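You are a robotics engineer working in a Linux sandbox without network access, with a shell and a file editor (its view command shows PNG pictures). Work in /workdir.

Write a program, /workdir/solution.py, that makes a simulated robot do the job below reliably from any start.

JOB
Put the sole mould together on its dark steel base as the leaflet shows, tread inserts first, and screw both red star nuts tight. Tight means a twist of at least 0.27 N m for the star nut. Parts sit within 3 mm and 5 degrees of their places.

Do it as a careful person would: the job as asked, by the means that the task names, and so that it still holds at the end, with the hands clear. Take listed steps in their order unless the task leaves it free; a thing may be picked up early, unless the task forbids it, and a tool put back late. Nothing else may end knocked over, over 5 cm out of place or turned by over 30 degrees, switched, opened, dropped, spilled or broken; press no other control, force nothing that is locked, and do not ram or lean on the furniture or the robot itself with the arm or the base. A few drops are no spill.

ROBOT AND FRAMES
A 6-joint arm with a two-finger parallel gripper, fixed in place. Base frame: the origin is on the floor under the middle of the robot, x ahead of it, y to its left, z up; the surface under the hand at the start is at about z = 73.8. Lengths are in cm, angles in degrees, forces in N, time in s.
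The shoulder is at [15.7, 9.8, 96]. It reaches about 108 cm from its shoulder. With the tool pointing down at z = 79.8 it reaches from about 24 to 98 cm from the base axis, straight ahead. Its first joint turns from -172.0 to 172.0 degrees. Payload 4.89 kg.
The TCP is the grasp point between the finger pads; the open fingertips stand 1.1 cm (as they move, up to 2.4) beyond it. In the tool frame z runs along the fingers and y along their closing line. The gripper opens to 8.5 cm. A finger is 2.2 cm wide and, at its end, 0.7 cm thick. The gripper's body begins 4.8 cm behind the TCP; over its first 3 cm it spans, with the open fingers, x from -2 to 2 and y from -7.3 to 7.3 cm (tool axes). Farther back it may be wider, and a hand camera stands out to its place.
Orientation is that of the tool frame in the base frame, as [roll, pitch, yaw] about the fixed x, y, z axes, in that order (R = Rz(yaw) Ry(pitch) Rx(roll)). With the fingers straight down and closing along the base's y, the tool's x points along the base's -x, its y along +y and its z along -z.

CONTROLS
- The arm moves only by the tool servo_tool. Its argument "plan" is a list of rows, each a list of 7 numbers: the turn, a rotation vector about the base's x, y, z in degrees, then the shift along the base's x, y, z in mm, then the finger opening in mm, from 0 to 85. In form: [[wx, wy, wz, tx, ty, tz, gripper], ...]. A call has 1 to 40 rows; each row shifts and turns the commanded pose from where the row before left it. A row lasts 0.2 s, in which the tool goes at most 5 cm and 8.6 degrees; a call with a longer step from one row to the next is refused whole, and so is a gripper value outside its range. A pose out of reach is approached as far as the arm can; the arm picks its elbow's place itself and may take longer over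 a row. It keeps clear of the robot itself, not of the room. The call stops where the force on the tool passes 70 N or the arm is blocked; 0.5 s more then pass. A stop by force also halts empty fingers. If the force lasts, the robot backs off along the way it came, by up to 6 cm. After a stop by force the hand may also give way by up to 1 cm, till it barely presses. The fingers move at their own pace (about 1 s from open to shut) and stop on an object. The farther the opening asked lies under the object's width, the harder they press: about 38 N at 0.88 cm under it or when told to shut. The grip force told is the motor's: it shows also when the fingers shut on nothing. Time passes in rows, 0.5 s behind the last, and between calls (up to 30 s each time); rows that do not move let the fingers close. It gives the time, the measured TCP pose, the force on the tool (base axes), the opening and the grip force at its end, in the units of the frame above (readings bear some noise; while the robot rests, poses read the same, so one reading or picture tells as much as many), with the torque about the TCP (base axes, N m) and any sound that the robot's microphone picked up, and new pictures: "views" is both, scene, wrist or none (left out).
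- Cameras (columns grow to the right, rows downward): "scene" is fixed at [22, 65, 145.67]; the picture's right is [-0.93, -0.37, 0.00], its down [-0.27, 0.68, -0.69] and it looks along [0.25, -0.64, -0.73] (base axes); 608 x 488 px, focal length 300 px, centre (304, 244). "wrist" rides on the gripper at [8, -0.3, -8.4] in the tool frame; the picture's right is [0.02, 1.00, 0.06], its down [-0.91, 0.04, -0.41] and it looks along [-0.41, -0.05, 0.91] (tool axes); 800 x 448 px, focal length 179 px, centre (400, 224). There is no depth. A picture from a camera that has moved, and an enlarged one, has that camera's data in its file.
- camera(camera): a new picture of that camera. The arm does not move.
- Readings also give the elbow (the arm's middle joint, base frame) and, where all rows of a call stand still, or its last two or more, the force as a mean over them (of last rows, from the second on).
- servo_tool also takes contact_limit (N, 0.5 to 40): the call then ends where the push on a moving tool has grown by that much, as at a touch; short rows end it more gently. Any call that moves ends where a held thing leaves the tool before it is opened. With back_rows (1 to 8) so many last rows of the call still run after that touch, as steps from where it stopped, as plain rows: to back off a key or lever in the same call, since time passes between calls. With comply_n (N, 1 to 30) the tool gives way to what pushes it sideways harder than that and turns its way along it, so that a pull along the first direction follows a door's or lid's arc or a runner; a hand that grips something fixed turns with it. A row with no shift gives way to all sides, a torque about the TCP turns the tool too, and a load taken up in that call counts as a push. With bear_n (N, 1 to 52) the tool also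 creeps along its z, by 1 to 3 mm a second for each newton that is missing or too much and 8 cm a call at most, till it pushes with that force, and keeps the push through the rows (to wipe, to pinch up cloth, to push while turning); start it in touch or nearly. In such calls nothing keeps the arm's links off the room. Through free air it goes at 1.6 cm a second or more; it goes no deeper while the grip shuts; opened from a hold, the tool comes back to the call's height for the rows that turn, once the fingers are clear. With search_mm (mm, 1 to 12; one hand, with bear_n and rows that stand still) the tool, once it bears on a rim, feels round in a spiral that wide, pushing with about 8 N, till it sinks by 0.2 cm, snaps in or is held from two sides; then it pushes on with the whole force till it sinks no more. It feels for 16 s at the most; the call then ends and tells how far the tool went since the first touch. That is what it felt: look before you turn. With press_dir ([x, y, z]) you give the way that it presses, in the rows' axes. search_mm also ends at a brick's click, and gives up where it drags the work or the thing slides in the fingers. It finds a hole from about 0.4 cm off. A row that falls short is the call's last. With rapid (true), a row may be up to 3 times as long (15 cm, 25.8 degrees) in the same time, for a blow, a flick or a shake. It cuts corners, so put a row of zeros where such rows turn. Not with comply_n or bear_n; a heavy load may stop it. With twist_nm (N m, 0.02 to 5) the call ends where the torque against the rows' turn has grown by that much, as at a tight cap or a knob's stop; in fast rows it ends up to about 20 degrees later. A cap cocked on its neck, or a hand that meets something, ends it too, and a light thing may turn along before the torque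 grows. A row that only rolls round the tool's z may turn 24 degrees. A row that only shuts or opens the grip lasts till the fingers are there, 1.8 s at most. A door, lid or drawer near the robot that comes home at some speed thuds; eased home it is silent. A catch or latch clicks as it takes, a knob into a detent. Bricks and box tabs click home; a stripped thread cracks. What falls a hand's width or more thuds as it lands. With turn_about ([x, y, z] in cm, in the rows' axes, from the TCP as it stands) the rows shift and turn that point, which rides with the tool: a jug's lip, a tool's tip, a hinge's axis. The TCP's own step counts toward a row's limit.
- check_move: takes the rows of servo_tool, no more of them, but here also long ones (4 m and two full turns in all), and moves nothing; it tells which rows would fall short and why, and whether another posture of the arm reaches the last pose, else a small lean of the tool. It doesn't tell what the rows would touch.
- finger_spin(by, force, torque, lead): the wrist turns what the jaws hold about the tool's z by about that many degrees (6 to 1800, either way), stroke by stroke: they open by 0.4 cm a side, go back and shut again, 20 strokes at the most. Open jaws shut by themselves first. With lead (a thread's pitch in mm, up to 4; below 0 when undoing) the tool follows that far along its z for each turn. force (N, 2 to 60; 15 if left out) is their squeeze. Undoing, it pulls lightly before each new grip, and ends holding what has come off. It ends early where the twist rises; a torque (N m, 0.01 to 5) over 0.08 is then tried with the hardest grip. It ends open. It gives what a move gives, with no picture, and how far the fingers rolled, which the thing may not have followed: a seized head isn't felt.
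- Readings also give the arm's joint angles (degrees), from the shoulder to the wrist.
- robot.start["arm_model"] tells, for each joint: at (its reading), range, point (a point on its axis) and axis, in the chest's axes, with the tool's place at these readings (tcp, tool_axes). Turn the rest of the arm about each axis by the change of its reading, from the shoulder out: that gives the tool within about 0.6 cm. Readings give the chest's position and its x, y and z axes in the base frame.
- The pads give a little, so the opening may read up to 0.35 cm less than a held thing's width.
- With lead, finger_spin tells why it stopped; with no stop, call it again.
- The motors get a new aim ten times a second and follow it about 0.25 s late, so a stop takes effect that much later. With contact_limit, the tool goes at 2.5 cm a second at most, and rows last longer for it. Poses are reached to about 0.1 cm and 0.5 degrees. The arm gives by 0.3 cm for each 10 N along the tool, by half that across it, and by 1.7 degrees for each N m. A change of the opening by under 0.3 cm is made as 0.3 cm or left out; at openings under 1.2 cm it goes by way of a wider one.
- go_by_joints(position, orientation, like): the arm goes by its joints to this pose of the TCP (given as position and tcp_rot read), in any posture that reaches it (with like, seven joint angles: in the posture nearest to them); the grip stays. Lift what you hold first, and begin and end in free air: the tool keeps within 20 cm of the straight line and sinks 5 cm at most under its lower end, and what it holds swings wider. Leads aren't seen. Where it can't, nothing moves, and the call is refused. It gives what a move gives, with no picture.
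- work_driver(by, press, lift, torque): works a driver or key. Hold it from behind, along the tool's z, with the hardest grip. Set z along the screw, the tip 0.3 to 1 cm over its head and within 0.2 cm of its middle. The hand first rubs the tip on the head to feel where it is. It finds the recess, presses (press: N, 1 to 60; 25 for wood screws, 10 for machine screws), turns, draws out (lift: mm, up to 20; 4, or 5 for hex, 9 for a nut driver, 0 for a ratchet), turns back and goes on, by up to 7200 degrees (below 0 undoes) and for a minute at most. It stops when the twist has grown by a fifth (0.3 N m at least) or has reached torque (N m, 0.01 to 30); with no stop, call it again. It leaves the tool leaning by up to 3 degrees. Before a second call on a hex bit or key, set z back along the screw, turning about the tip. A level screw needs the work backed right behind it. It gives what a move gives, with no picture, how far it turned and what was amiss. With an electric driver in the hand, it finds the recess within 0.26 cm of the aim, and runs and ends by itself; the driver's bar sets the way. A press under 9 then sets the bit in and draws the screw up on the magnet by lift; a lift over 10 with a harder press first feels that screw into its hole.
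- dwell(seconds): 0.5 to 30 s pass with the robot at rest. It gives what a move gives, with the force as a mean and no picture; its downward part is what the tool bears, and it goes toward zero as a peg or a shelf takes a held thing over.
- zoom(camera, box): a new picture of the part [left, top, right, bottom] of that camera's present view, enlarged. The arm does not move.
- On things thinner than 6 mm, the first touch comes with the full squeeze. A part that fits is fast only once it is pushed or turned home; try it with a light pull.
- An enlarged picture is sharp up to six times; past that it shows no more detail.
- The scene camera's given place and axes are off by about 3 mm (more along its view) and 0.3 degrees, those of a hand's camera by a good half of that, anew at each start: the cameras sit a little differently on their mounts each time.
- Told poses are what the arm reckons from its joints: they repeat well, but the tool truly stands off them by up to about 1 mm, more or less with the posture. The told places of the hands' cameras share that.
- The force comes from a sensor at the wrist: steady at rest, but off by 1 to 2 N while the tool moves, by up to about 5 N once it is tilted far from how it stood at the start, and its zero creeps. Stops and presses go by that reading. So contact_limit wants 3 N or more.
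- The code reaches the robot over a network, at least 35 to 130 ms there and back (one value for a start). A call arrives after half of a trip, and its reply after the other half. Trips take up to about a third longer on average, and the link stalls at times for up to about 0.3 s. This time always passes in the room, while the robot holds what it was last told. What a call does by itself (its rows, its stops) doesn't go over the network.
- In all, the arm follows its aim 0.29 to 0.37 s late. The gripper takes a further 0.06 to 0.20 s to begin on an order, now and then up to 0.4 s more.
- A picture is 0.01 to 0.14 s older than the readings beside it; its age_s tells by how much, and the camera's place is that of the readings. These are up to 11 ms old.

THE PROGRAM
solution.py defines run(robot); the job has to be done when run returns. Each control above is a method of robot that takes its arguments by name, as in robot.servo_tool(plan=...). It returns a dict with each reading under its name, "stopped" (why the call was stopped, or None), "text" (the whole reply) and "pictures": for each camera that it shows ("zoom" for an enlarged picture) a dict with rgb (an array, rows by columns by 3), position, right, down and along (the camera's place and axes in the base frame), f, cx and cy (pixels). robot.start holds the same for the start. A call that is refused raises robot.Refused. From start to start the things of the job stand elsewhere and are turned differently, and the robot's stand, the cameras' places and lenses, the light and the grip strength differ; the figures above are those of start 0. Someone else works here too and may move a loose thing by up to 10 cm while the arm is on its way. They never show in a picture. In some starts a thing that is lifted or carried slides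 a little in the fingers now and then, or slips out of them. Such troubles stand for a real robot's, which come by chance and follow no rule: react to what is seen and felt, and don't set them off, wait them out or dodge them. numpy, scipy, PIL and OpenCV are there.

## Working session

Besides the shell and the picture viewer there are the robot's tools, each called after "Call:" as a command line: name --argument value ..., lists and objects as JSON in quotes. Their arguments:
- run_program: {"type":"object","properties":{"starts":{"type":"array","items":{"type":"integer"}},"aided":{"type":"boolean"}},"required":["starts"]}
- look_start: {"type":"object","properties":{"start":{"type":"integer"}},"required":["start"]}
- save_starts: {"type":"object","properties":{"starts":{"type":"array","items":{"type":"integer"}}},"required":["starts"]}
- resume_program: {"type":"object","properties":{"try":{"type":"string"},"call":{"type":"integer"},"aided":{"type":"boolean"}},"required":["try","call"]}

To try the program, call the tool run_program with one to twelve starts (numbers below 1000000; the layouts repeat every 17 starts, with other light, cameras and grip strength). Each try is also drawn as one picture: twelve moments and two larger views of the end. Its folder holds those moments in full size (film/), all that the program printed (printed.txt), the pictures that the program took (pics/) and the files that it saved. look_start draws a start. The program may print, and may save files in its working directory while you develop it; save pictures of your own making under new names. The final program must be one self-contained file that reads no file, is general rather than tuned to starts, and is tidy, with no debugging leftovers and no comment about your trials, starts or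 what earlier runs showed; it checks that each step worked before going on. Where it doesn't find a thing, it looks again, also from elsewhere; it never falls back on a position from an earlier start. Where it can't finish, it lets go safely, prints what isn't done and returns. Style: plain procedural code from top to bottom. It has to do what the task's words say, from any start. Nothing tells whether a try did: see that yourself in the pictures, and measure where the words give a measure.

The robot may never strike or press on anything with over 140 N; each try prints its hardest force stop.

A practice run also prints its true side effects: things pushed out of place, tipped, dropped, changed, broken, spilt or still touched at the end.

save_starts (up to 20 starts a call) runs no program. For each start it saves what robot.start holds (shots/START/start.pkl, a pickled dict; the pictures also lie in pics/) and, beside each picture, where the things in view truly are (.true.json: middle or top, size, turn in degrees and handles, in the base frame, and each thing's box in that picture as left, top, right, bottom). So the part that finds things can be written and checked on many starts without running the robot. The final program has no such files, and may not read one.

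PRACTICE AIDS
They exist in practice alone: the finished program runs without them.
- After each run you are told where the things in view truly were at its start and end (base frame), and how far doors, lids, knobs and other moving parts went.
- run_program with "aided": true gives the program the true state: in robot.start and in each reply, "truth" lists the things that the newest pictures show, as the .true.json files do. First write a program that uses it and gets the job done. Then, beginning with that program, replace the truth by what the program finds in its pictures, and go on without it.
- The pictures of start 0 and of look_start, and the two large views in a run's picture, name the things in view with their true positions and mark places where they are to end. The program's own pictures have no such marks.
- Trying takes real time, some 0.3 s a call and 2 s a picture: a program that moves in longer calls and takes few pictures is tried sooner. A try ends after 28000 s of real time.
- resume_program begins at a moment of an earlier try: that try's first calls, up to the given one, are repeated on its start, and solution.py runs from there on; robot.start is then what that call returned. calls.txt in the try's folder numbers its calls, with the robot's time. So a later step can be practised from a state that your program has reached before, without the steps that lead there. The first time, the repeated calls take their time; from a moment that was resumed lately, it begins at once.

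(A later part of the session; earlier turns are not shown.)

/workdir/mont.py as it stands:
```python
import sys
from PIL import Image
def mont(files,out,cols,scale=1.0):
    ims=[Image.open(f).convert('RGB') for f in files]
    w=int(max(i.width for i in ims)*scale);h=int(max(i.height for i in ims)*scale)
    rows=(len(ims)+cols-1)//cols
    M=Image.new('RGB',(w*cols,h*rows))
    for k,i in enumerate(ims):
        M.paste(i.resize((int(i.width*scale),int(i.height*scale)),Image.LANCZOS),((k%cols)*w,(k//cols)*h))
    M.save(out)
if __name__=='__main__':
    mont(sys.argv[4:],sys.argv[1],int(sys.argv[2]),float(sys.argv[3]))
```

```bash
cd /workdir; grep -h -E "world|down|search|!!" runs/013_start*/printed.txt | cut -c1-330; python mont.py pics/a.png 2 1 $(ls runs/013_start12/d0*orange*.jpg | head -3) $(ls runs/013_start9/d0*orange*.jpg | head -3)
```

```text
world 20 leaflet 0.97 missing [] odd [] min score 0.87
  down [ 0.62  0.29 -0.04] drop 0 [-0.1, -0.1, -0.8] [0.05, 0.01, 0.02] None 90.1
  down [0.06 0.08 0.88] drop 0 [0.1, -0.6, 3.0] [0.07, 0.07, 0.03] None 117.2
  down [0.11 0.33 0.64] drop 0 [-0.3, 0.0, 2.7] [0.09, 0.08, 0.02] None 144.3
  down [-0.03  0.32  7.81] drop 4.5 [-1.1, 0.5, 6.6] [0.0, 0.05, 0.0] None 174.8
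  search [ 0.17 -0.68  3.31] [-2.2, 0.5, 7.5] [-0.12, -0.04, -0.04] None 192.2 ['the tool went since the first touch: [0.02, -0.07, -0.01]']
  down [-0.21  0.04  0.15] drop 0 [-0.2, -0.3, -0.4] [0.04, -0.04, 0.02] None 220.8
  down [0.4  0.09 0.26] drop 0 [-0.4, 0.3, 2.9] [0.0, 0.02, 0.01] None 249.7
  down [ 0.18 -0.11  0.02] drop 0 [0.0, 0.2, 1.9] [-0.05, -0.03, 0.03] None 278.5
  down [0.14 0.01 0.03] drop 0 [0.0, 0.3, 2.8] [-0.03, 0.01, 0.01] None 306.3
  down [ 0.14 -0.35  5.21] drop 5.0 [-0.3, -0.2, -2.6] [0.06, -0.06, 0.03] None 337.7
  down [0.21 0.16 2.76] drop 3.2 [0.0, 0.1, -2.4] [0.03, -0.02, 0.01] None 365.3
  down [ 0.19 -0.13  2.03] drop 3.2 [0.1, 0.1, -3.0] [0.0, -0.01, 0.02] None 392.9
world 19 leaflet 0.89 missing ['top plate'] odd [] min score 0.69
  down [-0.25 -0.27 -0.3 ] drop 0 [-0.3, 0.2, -1.0] [-0.05, -0.01, -0.03] None 98.7
  down [ 0.33 -0.2   6.09] drop 0 [0.0, 0.5, -1.8] [-0.04, -0.01, 0.0] stopped in row 6: th 132.6
   !! stopped 75 stopped in row 3: it sank and bears again, or is held from two sides; the commanded pose is now the measured one
  search [-0.27  1.1   1.19] [0.7, -0.6, -0.2] [-0.07, 0.07, -0.01] stopped in row 3: it sank and bears again, or is held from two sides; the commanded pose is now the measured one 138.1 ['the tool went since the first touch: [-0.07, 0.1, 0.0]', 'stopped in row 3: it sank and bears again, or is held from two sides; the commanded
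  down [ 0.21 -0.3   6.45] drop 0 [-0.2, -0.6, -2.2] [0.03, -0.03, -0.01] stopped in row 6: th 172.4
   !! stopped 100 stopped in row 3: it sank and bears again, or is held from two sides; the commanded pose is now the measured one
  search [-1.19 -1.4   1.35] [-0.1, 0.6, 0.0] [0.0, -0.09, 0.01] stopped in row 3: it sank and bears again, or is held from two sides; the commanded pose is now the measured one 178.8 ['the tool went since the first touch: [-0.09, -0.11, -0.01]', 'stopped in row 3: it sank and bears again, or is held from two sides; the commande
  down [ 0.22 -0.16  4.38] drop 4.5 [-1.0, 1.0, 3.4] [-0.11, 0.03, -0.03] None 204.0
  down [ 0.53 -0.06  0.26] drop 0 [-1.2, -2.3, 2.3] [-0.15, 0.05, -0.01] None 232.8
  down [-0.22 -0.12  0.03] drop 0 [-0.4, 0.3, 2.0] [-0.02, -0.02, -0.01] None 264.0
  down [0.56 0.13 0.47] drop 0 [0.6, 0.3, 1.2] [-0.05, 0.04, -0.01] None 295.1
  down [-0.67 -0.03  0.16] drop 0 [-0.2, 0.9, 0.0] [-0.13, -0.04, -0.01] None 324.4
  down [ 0.14 -0.19  5.25] drop 5.0 [0.3, 0.5, -2.3] [-0.06, 0.04, 0.0] None 357.8
  down [-0.3   0.29  4.19] drop 5.2 [0.2, 0.1, -1.3] [0.05, 0.05, 0.01] None 383.3
  down [0.39 0.07 4.58] drop 5.2 [0.0, 0.8, -1.8] [-0.1, -0.01, 0.01] None 408.6
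```

View /workdir/pics/a.png

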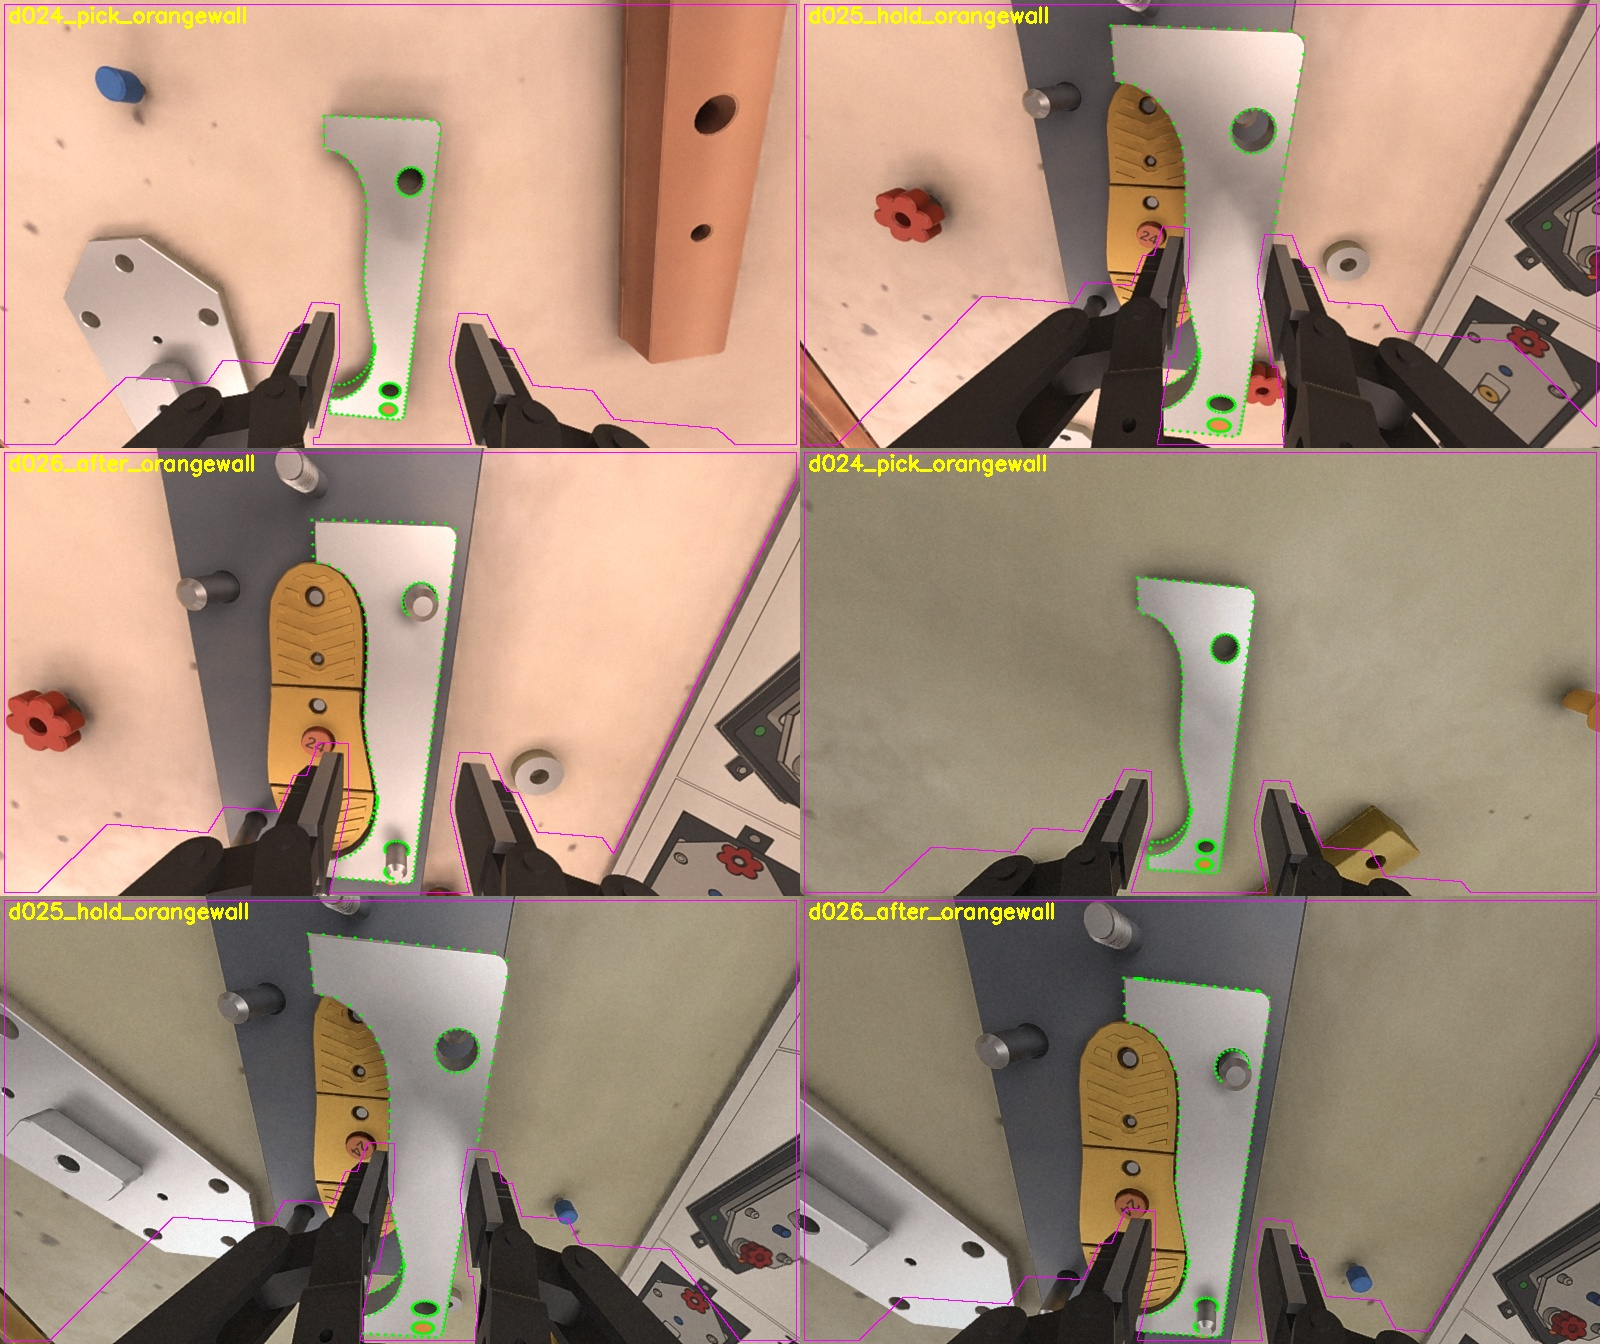

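```bash
cd /workdir && ls && wc -l src/*.py && cat src/00_head.py src/10_parts.py
```

```text
build.py
dev
mont.py
pics
runs
shots
solution.py
src
start0
  108 src/00_head.py
  121 src/10_parts.py
  118 src/20_arm.py
  240 src/30_eye.py
  215 src/40_find.py
  192 src/50_plan.py
  108 src/60_look.py
  149 src/70_act.py
   35 src/80_run.py
 1286 total
"""Assemble the sole mould on its base and tighten both star nuts.

Lengths are in mm, angles in degrees and forces in N. A pose is a 4 x 4 matrix in
the robot's base frame. Parts are found by matching their edges in pictures of the
wrist camera, which is first calibrated on the mould's base.
"""
from functools import lru_cache
from itertools import product
from types import SimpleNamespace as Record

import cv2
import numpy as np
from scipy import ndimage
from scipy.spatial.transform import Rotation


class Trouble(Exception):
    """A step did not work out."""


# ---------------------------------------------------------------- geometry

UP = np.array([0.0, 0.0, 1.0])


def pose(x=0.0, y=0.0, z=0.0, yaw=0.0, pitch=0.0, roll=0.0):
    a, b, c = np.cos(np.radians([yaw, pitch, roll]))
    p, q, r = np.sin(np.radians([yaw, pitch, roll]))
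    return np.array([[a * b, a * q * r - p * c, a * q * c + p * r, x],
                     [p * b, p * q * r + a * c, p * q * c - a * r, y],
                     [-q, b * r, b * c, z],
                     [0, 0, 0, 1]])


def nudge(step):
    """The pose made of a shift and a rotation vector."""
    T = pose(*step[:3])
    T[:3, :3] = Rotation.from_rotvec(step[3:], degrees=True).as_matrix()
    return T


def inverse(T):
    return np.linalg.inv(T)


def apply(T, points):
    return np.asarray(points, float) @ T[:3, :3].T + T[:3, 3]


def raised(T, height):
    T = T.copy()
    T[2, 3] += height
    return T


def turn_between(A, B):
    return Rotation.from_matrix(B[:3, :3] @ A[:3, :3].T).as_rotvec(degrees=True)


def length(v):
    return np.linalg.norm(v, axis=-1)


def unit(v):
    return v / (length(v)[..., None] + 1e-12)


def wrap(angle, period=360):
    return (angle + period / 2) % period - period / 2


def heading(v):
    return np.degrees(np.arctan2(v[1], v[0]))


def tilt_of(T):
    return np.degrees(np.arccos(np.clip(T[2, 2], -1, 1)))


def at_height(points, z):
    return np.c_[points, np.full(len(points), float(z))]


def circle(radius, x=0.0, y=0.0, n=36):
    a = np.arange(n) * 2 * np.pi / n
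    return np.c_[x + radius * np.cos(a), y + radius * np.sin(a)]


def oblong(x, y, cut=0.5):
    """A rectangle with these half sizes and with its corners cut off."""
    half = np.array([(x, cut - y), (x, y - cut), (x - cut, y), (cut - x, y)], float)
    return np.vstack([half, -half])


def resample(outline, n):
    """n evenly spaced points on a closed outline, and its direction at each."""
    sides = np.roll(outline, -1, 0) - outline
    ends = np.cumsum(length(sides))
    along = (np.arange(n) + 0.5) * ends[-1] / n
    i = np.searchsorted(ends, along)
    return outline[i] + sides[i] + unit(sides[i]) * (along - ends[i])[:, None], unit(sides[i])


def corners(box):
    """The corners of a box that is given by its ranges along x, y and z."""
    return np.array(list(product(*box)), float)


# ---------------------------------------------------------------- the things

def shape(tiers, rings=(), colour="any", count=1, period=360, rests=(0,)):
    """A thing's model.

    tiers are prisms (outline, bottom, top, chamfer), the widest first; rings are holes
    or marks (x, y, z, radius, goes through). The thing looks the same after a turn by
    period about its z (0: after any turn). rests are the pitches at which it can lie.
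    """
    solids = []
    for outline, low, high, chamfer in tiers:
        outline = np.array(outline, float)
        if cv2.contourArea(outline.astype(np.float32), oriented=True) < 0:
            outline = outline[::-1]
        corner = outline.min(0) - 2
        mask = np.zeros(((outline.max(0) + 2 - corner) * 5).astype(int)[::-1], np.uint8)
        cv2.fillPoly(mask, [((outline - corner) * 5).round().astype(np.int32)], 1)
        perimeter = cv2.arcLength(outline.astype(np.float32), True)
        rim, along = resample(outline, int(5.5 * perimeter ** 0.5))
        solids.append(Record(outline=outline, low=low, high=high, chamfer=chamfer, rim=rim,
                             along=along, corner=corner, mask=cv2.erode(mask, None, iterations=2),
                             points=np.vstack([at_height(rim, low), at_height(rim, high)])))
    body = solids[0]
    area = cv2.moments(body.outline.astype(np.float32))
    middle = np.array([area["m10"], area["m01"]]) / area["m00"]
    return Record(tiers=solids, body=body, rings=rings, colour=colour, count=count, period=period,
                  rests=rests, middle=np.r_[middle, (body.low + body.high) / 2],
                  radius=length(body.outline - middle).max(),
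                  points=np.vstack([tier.points for tier in solids]))


HEEL = [(-26.9, 21), (-41.5, 21.5), (-54, 21.2), (-64.4, 19.7), (-72.2, 16.2), (-77.6, 11.5),
        (-80.5, 6), (-81.4, 0), (-80.7, -5.4), (-78.1, -10.5), (-73, -15.5), (-65.8, -19.3),
        (-55.6, -21), (-41.6, -21.7), (-26.9, -22.4)]
WAIST = [(-25.1, 21.2), (-13.9, 20.8), (0.4, 22.8), (12.9, 25.3), (24.9, 27.9), (33.2, 29),
         (33.2, -29.2), (21.5, -29.1), (5.7, -27.2), (-6.7, -24.9), (-18, -23.6), (-25.1, -22.9)]
TOE = [(35, 29.3), (48.5, 28.8), (59.2, 26.5), (67.9, 22.3), (75.5, 16.8), (80.1, 10.3),
       (81.9, 3.4), (81, -4.1), (78, -10), (70.2, -17.9), (60.8, -23.2), (47.5, -26.9), (35, -28.6)]
ORANGE = [(-97.9, 1.1), (-97.9, 51.8), (-96.6, 54.5), (-94, 55.5), (94, 55.5), (96.6, 54.5),
          (97.9, 51.8), (97.9, 1.1), (83.1, 1.1), (82.4, 10), (77.1, 17.8), (69.7, 23.8),
          (60.2, 28.4), (49, 30.8), (36.9, 31.5), (24.6, 29.9), (0.2, 24.9), (-13.2, 23),
          (-40.5, 23.4), (-53.7, 23.2), (-65.2, 21.8), (-73.7, 18), (-79.8, 12.8), (-82.4, 8),
          (-83.1, 1.1)]
GREEN = [(-97.9, -1.1), (-97.9, -51.8), (-96.6, -54.5), (-94, -55.5), (94, -55.5), (96.6, -54.5),
         (97.9, -51.8), (97.9, -1.1), (82.6, -1.1), (82.1, -4.4), (78.1, -12.2), (71.3, -19.1),
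         (61.4, -24.8), (47.8, -28.5), (33.7, -30.3), (19.8, -30.6), (-19.1, -25), (-31.5, -24.1),
         (-56, -22.9), (-67, -21.1), (-74.9, -17), (-80.5, -11.6), (-82.6, -7.5), (-83.2, -1.1)]
STAR = [(13 * np.cos(a) + 7 * np.cos(a + b), 13 * np.sin(a) + 7 * np.sin(a + b))
        for a in np.radians(range(30, 360, 60)) for b in np.radians(np.arange(-98, 98, 19.6))]
PIN_PLACES = [(-70, 44), (70, 44), (-70, -44), (70, -44)]
STUD_PLACES = [(-111, 0), (111, 0)]
VENT_PLACES = [(-52, 0), (52, 0)]
DOWELS = [(-68, 4), (-40, 2.8), (-16, 4), (24, 2.8), (46, 4), (68, 2.8)]
RACK_SLOTS = (-75, -25, 25, 75)
BASE_HEIGHT = 24

# Hue, its tolerance, and the least and greatest saturation.
COLOURS = {"red": (0, 17, 0.35, 1), "copper": (21, 15, 0.35, 1), "brass": (46, 22, 0.25, 1),
           "blue": (220, 25, 0.3, 1), "steel": (0, 180, 0, 0.3), "any": (0, 180, 0, 1)}

SHAPES = {
    "base": shape([(oblong(135, 65, 3), -BASE_HEIGHT, 0, 1)]
                  + [(circle(r, x, n=12), 0, 7, 1.2) for x, r in DOWELS]
                  + [(circle(5, *p, n=18), 0, 40, 1) for p in STUD_PLACES]
                  + [(oblong(12, 12) + (x, 0), -BASE_HEIGHT, -18, 2) for x in (-146, 146)],
                  [(*p, -1, 6.3, False) for p in PIN_PLACES]
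                  + [(112, y, 0.2, 6, False) for y in (-44, 44)]),
    "leaflet": shape([(oblong(210, 150) + (0, 150), -3, 0, 0),
                      (oblong(200.5, 43.5) + (0, 51.2), 0, 0.1, 0),
                      (oblong(59, 28.2) + (126, 45.3), 0, 0.1, 0)]),
    "top plate": shape([(oblong(127.2, 56, 39), 0, 8, 0.5), (oblong(31.5, 14, 3), 8, 24, 0.8)],
                       [(*p, 7.6, 6.9, True) for p in PIN_PLACES]
                       + [(*p, 7.6, 6.2, True) for p in STUD_PLACES]
                       + [(*p, 7.6, 3.5, True) for p in VENT_PLACES]
                       + [(0, 0, 23.4, 6.4, False)], "steel", period=180),
    "rack": shape([(oblong(100, 18, 2), 0, 26, 0.8)], [(25, 0, 25.5, 3.8, False)], count=2),
    "orange wall": shape([(ORANGE, 0, 14, 0.5)],
                         [(-70, 44, 13.7, 7, True), (70, 44, 13.7, 7, True),
                          (88, 44, 14.1, 6, False)], "steel"),
    "green wall": shape([(GREEN, 0, 14, 0.5)],
                        [(-70, -44, 13.7, 7, True), (70, -44, 13.7, 7, True),
                         (88, -44, 14.1, 6, False)], "steel"),
    "heel insert": shape([(HEEL, 0, 8.7, 0.4)], [(-68, 0, 8.4, 4.7, True), (-40, 0, 8.4, 3.5, True)],
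                         "brass", rests=(0, 90, 180)),
    "waist insert": shape([(WAIST, 0, 9, 0.4)],
                          [(-16, 0, 8.7, 4.7, True), (4, 0, 8.7, 8.7, True), (24, 0, 8.7, 3.5, True)],
                          "brass", rests=(0, 90, 180)),
    "toe insert": shape([(TOE, 0, 8.7, 0.4)], [(46, 0, 8.4, 4.7, True), (68, 0, 8.4, 3.5, True)],
                        "brass", rests=(0, -90, 180)),
    "star nut": shape([(STAR, 9, 21, 1), (circle(9), 0, 9, 0)], [(0, 0, 20.5, 5.9, False)],
                      "red", count=2, period=60, rests=(0, 90, 180)),
    "collar": shape([(circle(14), 0, 9, 0.2)], [(0, 0, 8.8, 5.7, True)], "steel", count=2, period=0),
    "sprue bush": shape([(circle(12), 22, 32, 1), (circle(6), 0, 22, 0)], [(0, 0, 32, 3.5, False)],
                        "brass", period=0, rests=(0, 75, 180)),
    "size slug": shape([(circle(8), 0, 13, 0.6)], [], "copper", period=0, rests=(0, 90)),
    "vent pin": shape([(circle(7), 8, 20, 1.2), (circle(3, n=18), 0, 8, 0)], [],
                      "blue", count=2, period=0, rests=(0, 90, 180)),
    "guide pin": shape([(circle(6), 2.5, 50, 2.5), (circle(4), 0, 2.5, 0)], [(0, 0, 50, 3.5, False)],
                       count=4, period=0, rests=(90,)),
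}


def make_thing(kind, T):
    return Record(kind=kind, shape=SHAPES[kind], pose=T, score=0.0, placed=False)


def put(thing, T, **changes):
    """A copy of the thing at another pose."""
    return Record(**{**vars(thing), "pose": T, **changes})


def centre(thing):
    return apply(thing.pose, thing.shape.middle)


def within(tier, points):
    """Which points, in the thing's own frame, lie inside the tier's outline."""
    cell = np.clip((points[..., :2] - tier.corner) * 5, 0, np.array(tier.mask.shape[::-1]) - 1)
    return tier.mask[cell[..., 1].astype(int), cell[..., 0].astype(int)] > 0
```

```bash
cd /workdir && cat src/20_arm.py src/30_eye.py
```

```text
# ---------------------------------------------------------------- the arm

SHOULDER = np.array([60, 0, 960])    # where the first two joints' axes meet
WRIST = np.array([0, 0, -242])       # where the last two meet, in the tool frame
OFFSET = 134                         # how far the wrist stands out of the arm's plane
DOWN = pose(pitch=180)               # fingers straight down, camera on the robot's side

arm = Record(robot=None, reply=None, at=None, aim=None, grip=85.0, held=None, hold=None)


def note(reply):
    arm.reply = reply
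    arm.at = pose(*np.multiply(reply["position"], 10), *reply["tcp_rot"][::-1])
    return reply


def tool(x, y, z, yaw=0.0, lean=0.0, roll=0.0):
    """A tool pose; lean turns it about the fingers' closing line."""
    return pose(x, y, z, yaw, lean, roll) @ DOWN


def first_joint(T):
    wrist = apply(T, WRIST)[:2] - SHOULDER[:2]
    return heading(wrist) - np.degrees(np.arcsin(min(1, OFFSET / length(wrist))))


def forearm_end(T):
    """Both ends of the link between the forearm and the wrist, for a tool pose."""
    sideways = pose(yaw=first_joint(T))[:3, 1]
    outer = apply(T, WRIST) + 100 * unit(np.cross(sideways, T[:3, 2]))
    return outer - OFFSET * sideways, outer


def reachable(T):
    stretch = forearm_end(T)[0] - SHOULDER
    return length(stretch) < 808 and length(stretch[:2]) > 165


def within_reach(T):
    """The pose, shifted towards the middle of the arm's range until the arm gets there."""
    out = T[:2, 3] - SHOULDER[:2]
    for radius in np.linspace(length(out), 550, 100):
        shifted = pose(*unit(out) * radius - out) @ T
        if reachable(shifted):
            break
    return shifted


def coordinates(T):
    """The arguments of tool() for a pose, with the yaw in the wrist's range."""
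    yaw, lean, roll = Rotation.from_matrix((T @ DOWN)[:3, :3]).as_euler("ZYX", degrees=True)
    middle = first_joint(T)
    return np.r_[T[:3, 3], middle + wrap(yaw - middle), lean, roll]


def between(A, B, step):
    """Tool poses on the straight way from A to B, at most step mm apart."""
    a, b = coordinates(A), coordinates(B)
    n = int(max(length((b - a)[:3]) / step, length((b - a)[3:]) / 7.5)) + 1
    return [tool(*c) for c in np.linspace(a, b, n + 1)]


def move(*goals, step=30, rest=1, **options):
    """Go straight from pose to pose, step mm a row, then rest some rows. False if stopped."""
    aims = [arm.aim]
    for goal in goals:
        if not np.allclose(goal, aims[-1]):
            aims += between(aims[-1], goal, step)[1:]
    aims += [goals[-1]] * max(rest, len(aims) == 1)
    rows = [np.r_[turn_between(A, B), (B - A)[:3, 3], arm.grip].tolist() for A, B in zip(aims, aims[1:])]
    for i in range(0, len(rows), 40):
        if note(arm.robot.servo_tool(plan=rows[i:i + 40], **options))["stopped"]:
            arm.aim = arm.at.copy()
            return False
    arm.aim = aims[-1]
    return True


def bear(force, rows=3, **options):
    """Push straight down with this force for some rows."""
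    plan = [[0, 0, 0, 0, 0, 0, arm.grip]] * rows
    note(arm.robot.servo_tool(plan=plan, bear_n=force, press_dir=[0, 0, -1], **options))
    arm.aim = arm.at.copy()


def settle(goal, tolerance):
    """Go to a pose nearby, and take out the error that the joints leave."""
    move(goal, step=15)
    for _ in range(4):
        error = (goal - arm.at)[:3, 3]
        if length(error * (1, 1, 0.5)) < tolerance:
            break
        move(pose(*0.8 * error) @ arm.aim, rest=0)


def set_grip(width):
    arm.grip = float(np.clip(width, 0, 85))
    note(arm.robot.servo_tool(plan=[[0, 0, 0, 0, 0, 0, arm.grip]]))


def opening():
    return 10 * arm.reply["gripper_width"]


def fingertip(width):
    """How far the fingertips stand beyond the TCP at this opening."""
    return np.sqrt(55 ** 2 - (width / 2 - 6.2) ** 2) - 31.2


def finger_boxes(width):
    """Boxes round both fingers, in the tool frame."""
    half, tip = width / 2, fingertip(width)
    boxes = [((-11, 11), (half, half + 7.5), (tip - 38, tip)),
             ((-9, 9), (half + 2, half + 12), (tip - 38, tip - 17)),
             ((-14, 14), (half + 2, half + 24), (tip - 52, tip - 38)),
             ((-20, 20), (half + 2, half / 2 + 52), (-78, tip - 52))]
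    return boxes + [(x, (-y[1], -y[0]), z) for x, y, z in boxes]

# ---------------------------------------------------------------- seeing

eye = Record(mount=None, f=None, size=None, error=np.eye(4))
RESTING = (5, 5, 1.0, 0.1, 0.1, 5)    # how far each coordinate of a fitted pose may stray
LOOSE = (3, 3, 3, 10, 10, 10)
MARGIN = 160                          # room round a plan for the largest pattern


def camera_pose(picture):
    T = np.eye(4)
    axes = np.transpose([picture[k] for k in ("right", "down", "along")])
    T[:3, :3] = Rotation.from_matrix(axes).as_matrix()
    T[:3, 3] = np.multiply(picture["position"], 10)
    return T


def lens(view):
    """The calibrated pose of the camera that took a view."""
    return view.told @ eye.error


def project(view, points):
    q = apply(inverse(lens(view)), points)
    return q[:, :2] / np.maximum(q[:, 2:], 1) * view.f + view.centre


def sample(image, pixels):
    pixels = pixels.astype(np.float32).reshape(len(pixels), -1, 2)
    return cv2.remap(image, pixels, None, cv2.INTER_LINEAR)


def make_view(picture):
    """A picture with its camera, its grain, and a mask of what the hand leaves free."""
    view = Record(rgb=picture["rgb"], told=camera_pose(picture), f=picture["f"], tool=arm.at,
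                  centre=np.array([picture["cx"], picture["cy"]]) - 0.5)
    free = np.full(view.rgb.shape[:2], 255, np.uint8)
    for box in finger_boxes(opening()):
        hull = cv2.convexHull(project(view, apply(arm.at, corners(box))).astype(np.int32))
        cv2.fillConvexPoly(free, hull, 0)
    view.free = cv2.erode(free, None, iterations=4, borderValue=0)
    slope = ndimage.gaussian_filter(view.rgb.astype(np.float32), (1.3, 0.8, 0), (0, 1, 0))
    view.grain = max(0.5, float(np.median(length(slope[::3, ::3]))))
    return view


def look(points):
    """An enlarged wrist picture that takes in these points."""
    q = apply(inverse(arm.at @ eye.mount), points)
    pixels = np.clip(q[:, :2] / np.maximum(q[:, 2:], 1) * eye.f + eye.size / 2, 0, eye.size)
    half = eye.size / 2 * np.clip((np.ptp(pixels, axis=0) / eye.size).max(), 1 / 6, 1)
    middle = np.clip((pixels.min(0) + pixels.max(0)) / 2, half, eye.size - half)
    box = np.r_[middle - half, middle + half].round().astype(int).tolist()
    return make_view(arm.robot.zoom(camera="wrist", box=box)["pictures"]["zoom"])


def in_view(view, points):
    return sample(view.free, project(view, points))[:, 0] == 255


def hidden(points, origin, things):
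    """Which of the points the things hide from a camera at origin."""
    result = np.zeros(len(points), bool)
    for thing in things:
        into = inverse(thing.pose)
        p = apply(into, points)
        ray = unit(apply(into, origin) - p) + 1e-9
        for tier in thing.shape.tiers:
            a = (np.r_[tier.outline.min(0), tier.low] - p) / ray
            b = (np.r_[tier.outline.max(0), tier.high - tier.chamfer] - p) / ray
            near, far = np.maximum(np.minimum(a, b).max(1), 0.8), np.maximum(a, b).min(1)
            hit = np.flatnonzero(near < far)
            if len(hit):
                along = np.linspace(near[hit], far[hit], 9)[..., None]
                result[hit] |= within(tier, p[hit] + along * ray[hit]).any(0)
    return result


def model_edges(thing, view, others=()):
    """Points on the thing's edges that the view should show, and their directions."""
    origin = lens(view)[:3, 3]
    e = apply(inverse(thing.pose), origin)
    edges = []
    for tier in thing.shape.tiers:
        p, t = tier.rim, tier.along
        out = np.c_[t[:, 1], -t[:, 0]]
        side = ((e[:2] - p) * out).sum(1)
        facing = side > 0
        bevel = facing | (side + e[2] - tier.high > 0)
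        for keep, rim, z in ((bevel, p, tier.high - tier.chamfer),
                             (~bevel & (e[2] > tier.high), p - out * tier.chamfer, tier.high),
                             (facing | (e[2] < tier.low), p, tier.low)):
            edges.append(np.c_[at_height(rim, z), at_height(t, 0)][keep])
        for i in np.flatnonzero(facing != np.roll(facing, 1)):
            x, y = p[i] if abs(side[i]) < abs(side[i - 1]) else p[i - 1]
            edges += [[(x, y, z, 0, 0, 1)]
                      for z in np.arange(tier.low + 1, tier.high - tier.chamfer - 0.5, 1.5)]
    for x, y, z, radius, through in thing.shape.rings:
        if e[2] > z or through and e[2] < 0:
            p, t = resample(circle(radius, x, y), 24)
            edges.append(np.c_[at_height(p, z if e[2] > z else 0.3), at_height(t, 0)])
    edges = np.vstack(edges)
    points = apply(thing.pose, edges[:, :3])
    keep = in_view(view, points) & ~hidden(points, origin, [thing, *others])
    return points[keep], edges[keep, 3:] @ thing.pose[:3, :3].T


def nearest_edges(view, points, directions, span):
    """Search span mm to both sides of each model edge for the picture's edge.

    Gives the offsets in mm, the way in which each is measured, and which were found.
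    """
    camera = lens(view)
    q = apply(inverse(camera), points)
    pixels = project(view, points)
    along = unit(project(view, points + 0.1 * directions) - pixels)
    across = np.c_[along[:, 1], -along[:, 0]]
    way = np.c_[across, -(across * q[:, :2]).sum(1) / q[:, 2]] * view.f / q[:, 2:]
    scale = length(way)
    width = np.maximum(span * scale, 1.5)[:, None]
    steps = np.arange(-int(width.max()) - 3, int(width.max()) + 3.1, 0.5)
    line = pixels[:, None] + steps[:, None] * across[:, None]
    profile = np.mean([sample(view.rgb, line + k * along[:, None]) for k in (-1.5, 0, 1.5)], 0)
    slope = 2 * length(ndimage.gaussian_filter1d(profile, 1.6, axis=1, order=1))
    peak = (slope >= np.roll(slope, 1, 1)) & (slope > np.roll(slope, -1, 1))
    peak &= (slope > 2.5 * view.grain) & (abs(steps) <= width) & (sample(view.free, line) > 0)
    merit = peak * np.minimum(slope, 30 * view.grain) ** 0.5 * np.exp(-(steps / width) ** 2)
    k, i = merit.argmax(1), np.arange(len(points))
    a, b, c = slope[i, k - 1], slope[i, k], slope[i, k + 1]
    offset = steps[k] + 0.25 * np.clip((a - c) / (a - 2 * b + c - 1e-9), -1, 1)
    return offset / scale, unit(way) @ camera[:3, :3].T, merit[i, k] > 0


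def leverage(frame, points, ways):
    """How far each point goes along its way for small shifts and turns of a frame."""
    ways = ways @ frame[:3, :3]
    return np.c_[ways, np.radians(np.cross(apply(inverse(frame), points), ways))]


def fit(thing, views, stray, others=(), span=2.5, frame=np.eye(4), calibrate=False):
    """The thing at the pose where its edges fit the views best.

    stray tells how far it may shift along and turn about the frame's axes. Its score is
    the share of its edges that were found. With calibrate, the camera's place on the
    hand is fitted as well.
    """
    thing = put(thing, thing.pose)
    stray = np.r_[stray, (2, 2, 2, 0.3, 0.3, 0.3) if calibrate else ()]
    total = np.zeros(len(stray))
    slacks = [max(1, length(lens(view)[:3, 3] - centre(thing)) / 230) for view in views]
    for reach in np.r_[span, np.geomspace(span, 0.6, 5)]:
        pivot = frame.copy()
        pivot[:3, 3] = centre(thing)
        table = []
        for view, slack in zip(views, slacks):
            points, directions = model_edges(thing, view, others)
            if len(points) >= 12:
                offsets, ways, found = nearest_edges(view, points, directions, reach * slack)
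                table.append(np.c_[offsets, found, leverage(pivot, points, ways),
                                   -leverage(lens(view), points, ways)] / slack)
        if not table:
            return put(thing, thing.pose, score=0.0)
        table = np.vstack(table)
        offsets, found, rows = table[:, 0], table[:, 1] > 0, table[:, 2:2 + len(stray)]
        step = np.zeros(len(stray))
        for softness in (0.7, 0.4, 0.25, 0.25):
            weight = found / (1 + ((offsets - rows @ step) / (softness * reach)) ** 2)
            step = np.linalg.solve(rows.T * weight @ rows + np.diag(stray ** -2.0),
                                   rows.T @ (weight * offsets) - total * stray ** -2.0)
        total += step
        thing.pose = pivot @ nudge(step[:6]) @ inverse(pivot) @ thing.pose
        if calibrate:
            eye.error = eye.error @ nudge(step[6:])
        thing.score = np.mean(found & (abs(offsets - rows @ step) < 0.5))
    return thing


def top_view(view, image, z, low, size):
    """An image of the view, mapped onto the level plane z at 1 mm a pixel."""
    square = np.array([(0, 0), (100, 0), (100, 100), (0, 100)]) + lens(view)[:2, 3]
    mapping = cv2.getPerspectiveTransform(project(view, at_height(square, z)).astype(np.float32),
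                                          (square - low).astype(np.float32))
    return cv2.warpPerspective(image, mapping, size)


def coloured(rgb, colour):
    """Which pixels have this colour."""
    hue, saturation, _ = cv2.split(cv2.cvtColor(rgb.astype(np.float32), cv2.COLOR_RGB2HSV))
    wanted, tolerance, least, most = COLOURS[colour]
    return (abs(wrap(hue - wanted)) <= tolerance) & (saturation >= least) & (saturation <= most)


def make_plan(views, z, low, high):
    """The views merged on the level plane z: its colours, and its edges in 12 directions."""
    size = tuple((high - low).astype(int).tolist())
    x, y = np.meshgrid(*(np.arange(n, dtype=np.float32) for n in size), sparse=True)
    nearest = np.full(size[::-1], np.inf, np.float32)
    field = np.zeros(size[::-1], np.complex64)
    plan = Record(low=low, rgb=np.zeros((*size[::-1], 3), np.uint8), edges={})
    for view in views:
        foot = (lens(view)[:3, 3] - np.r_[low, z]).astype(np.float32)
        distance = (x - foot[0]) ** 2 + (y - foot[1]) ** 2 + foot[2] ** 2
        take = (cv2.erode(top_view(view, view.free, z, low, size), None) == 255) & (distance < nearest)
        smooth = cv2.GaussianBlur(view.rgb, (0, 0), max(0.8, 0.5 * view.f / foot[2]))
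        flat = top_view(view, smooth, z, low, size)
        slope = cv2.Sobel(flat, cv2.CV_32F, 1, 0)[take] + 1j * cv2.Sobel(flat, cv2.CV_32F, 0, 1)[take]
        field[take] = (slope ** 2).sum(1) / (8 * view.grain) ** 2
        nearest[take], plan.rgb[take] = distance[take], flat[take]
    strength = np.clip(np.sqrt(abs(field)) - 1.5, 0, 4.4)
    field /= abs(field) + 1e-6
    for k in range(12):
        agreement = np.clip(3 * (field * complex(np.exp(-2j * np.pi * k / 12))).real - 1.7, 0, 1)
        edges = np.pad(cv2.dilate((strength * agreement + 0.5).astype(np.uint8), np.ones((2, 2))), MARGIN)
        for i, j in product((0, 1), (0, 1)):
            plan.edges[k, i, j] = edges[i::2, j::2].copy()
    return plan


def match(plan, points, directions, yaws, colour="any"):
    """Where a flat pattern of up to 63 edge points fits the plan: (x, y, yaw, share found)."""
    points = points @ (1, 1j)
    normals = np.angle(directions @ (1j, -1), deg=True)
    allowed = cv2.dilate(coloured(plan.rgb[1::2, 1::2], colour).astype(np.uint8), None, iterations=5)
    rows, columns = allowed.shape
    best, best_yaw = np.zeros_like(allowed), np.zeros(allowed.shape)
    for yaw in yaws:
        total = np.zeros_like(best)
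        turned = np.round(points * np.exp(1j * np.radians(yaw))) + MARGIN * (1 + 1j)
        for p, k in zip(turned, np.round((normals + yaw) / 15).astype(int) % 12):
            (top, i), (left, j) = divmod(int(p.imag), 2), divmod(int(p.real), 2)
            total += plan.edges[k, i, j][top:top + rows, left:left + columns]
        best_yaw[total > best] = yaw
        np.maximum(best, total, out=best)
    shares = best * allowed / np.float32(4 * len(points))
    places = []
    while len(places) < 60 and shares.max() > 0.6:
        row, column = np.unravel_index(shares.argmax(), shares.shape)
        places.append((*plan.low + (2 * column - 0.5, 2 * row - 0.5), best_yaw[row, column], shares.max()))
        cv2.circle(shares, (int(column), int(row)), 2, 0, -1)
    return places
```

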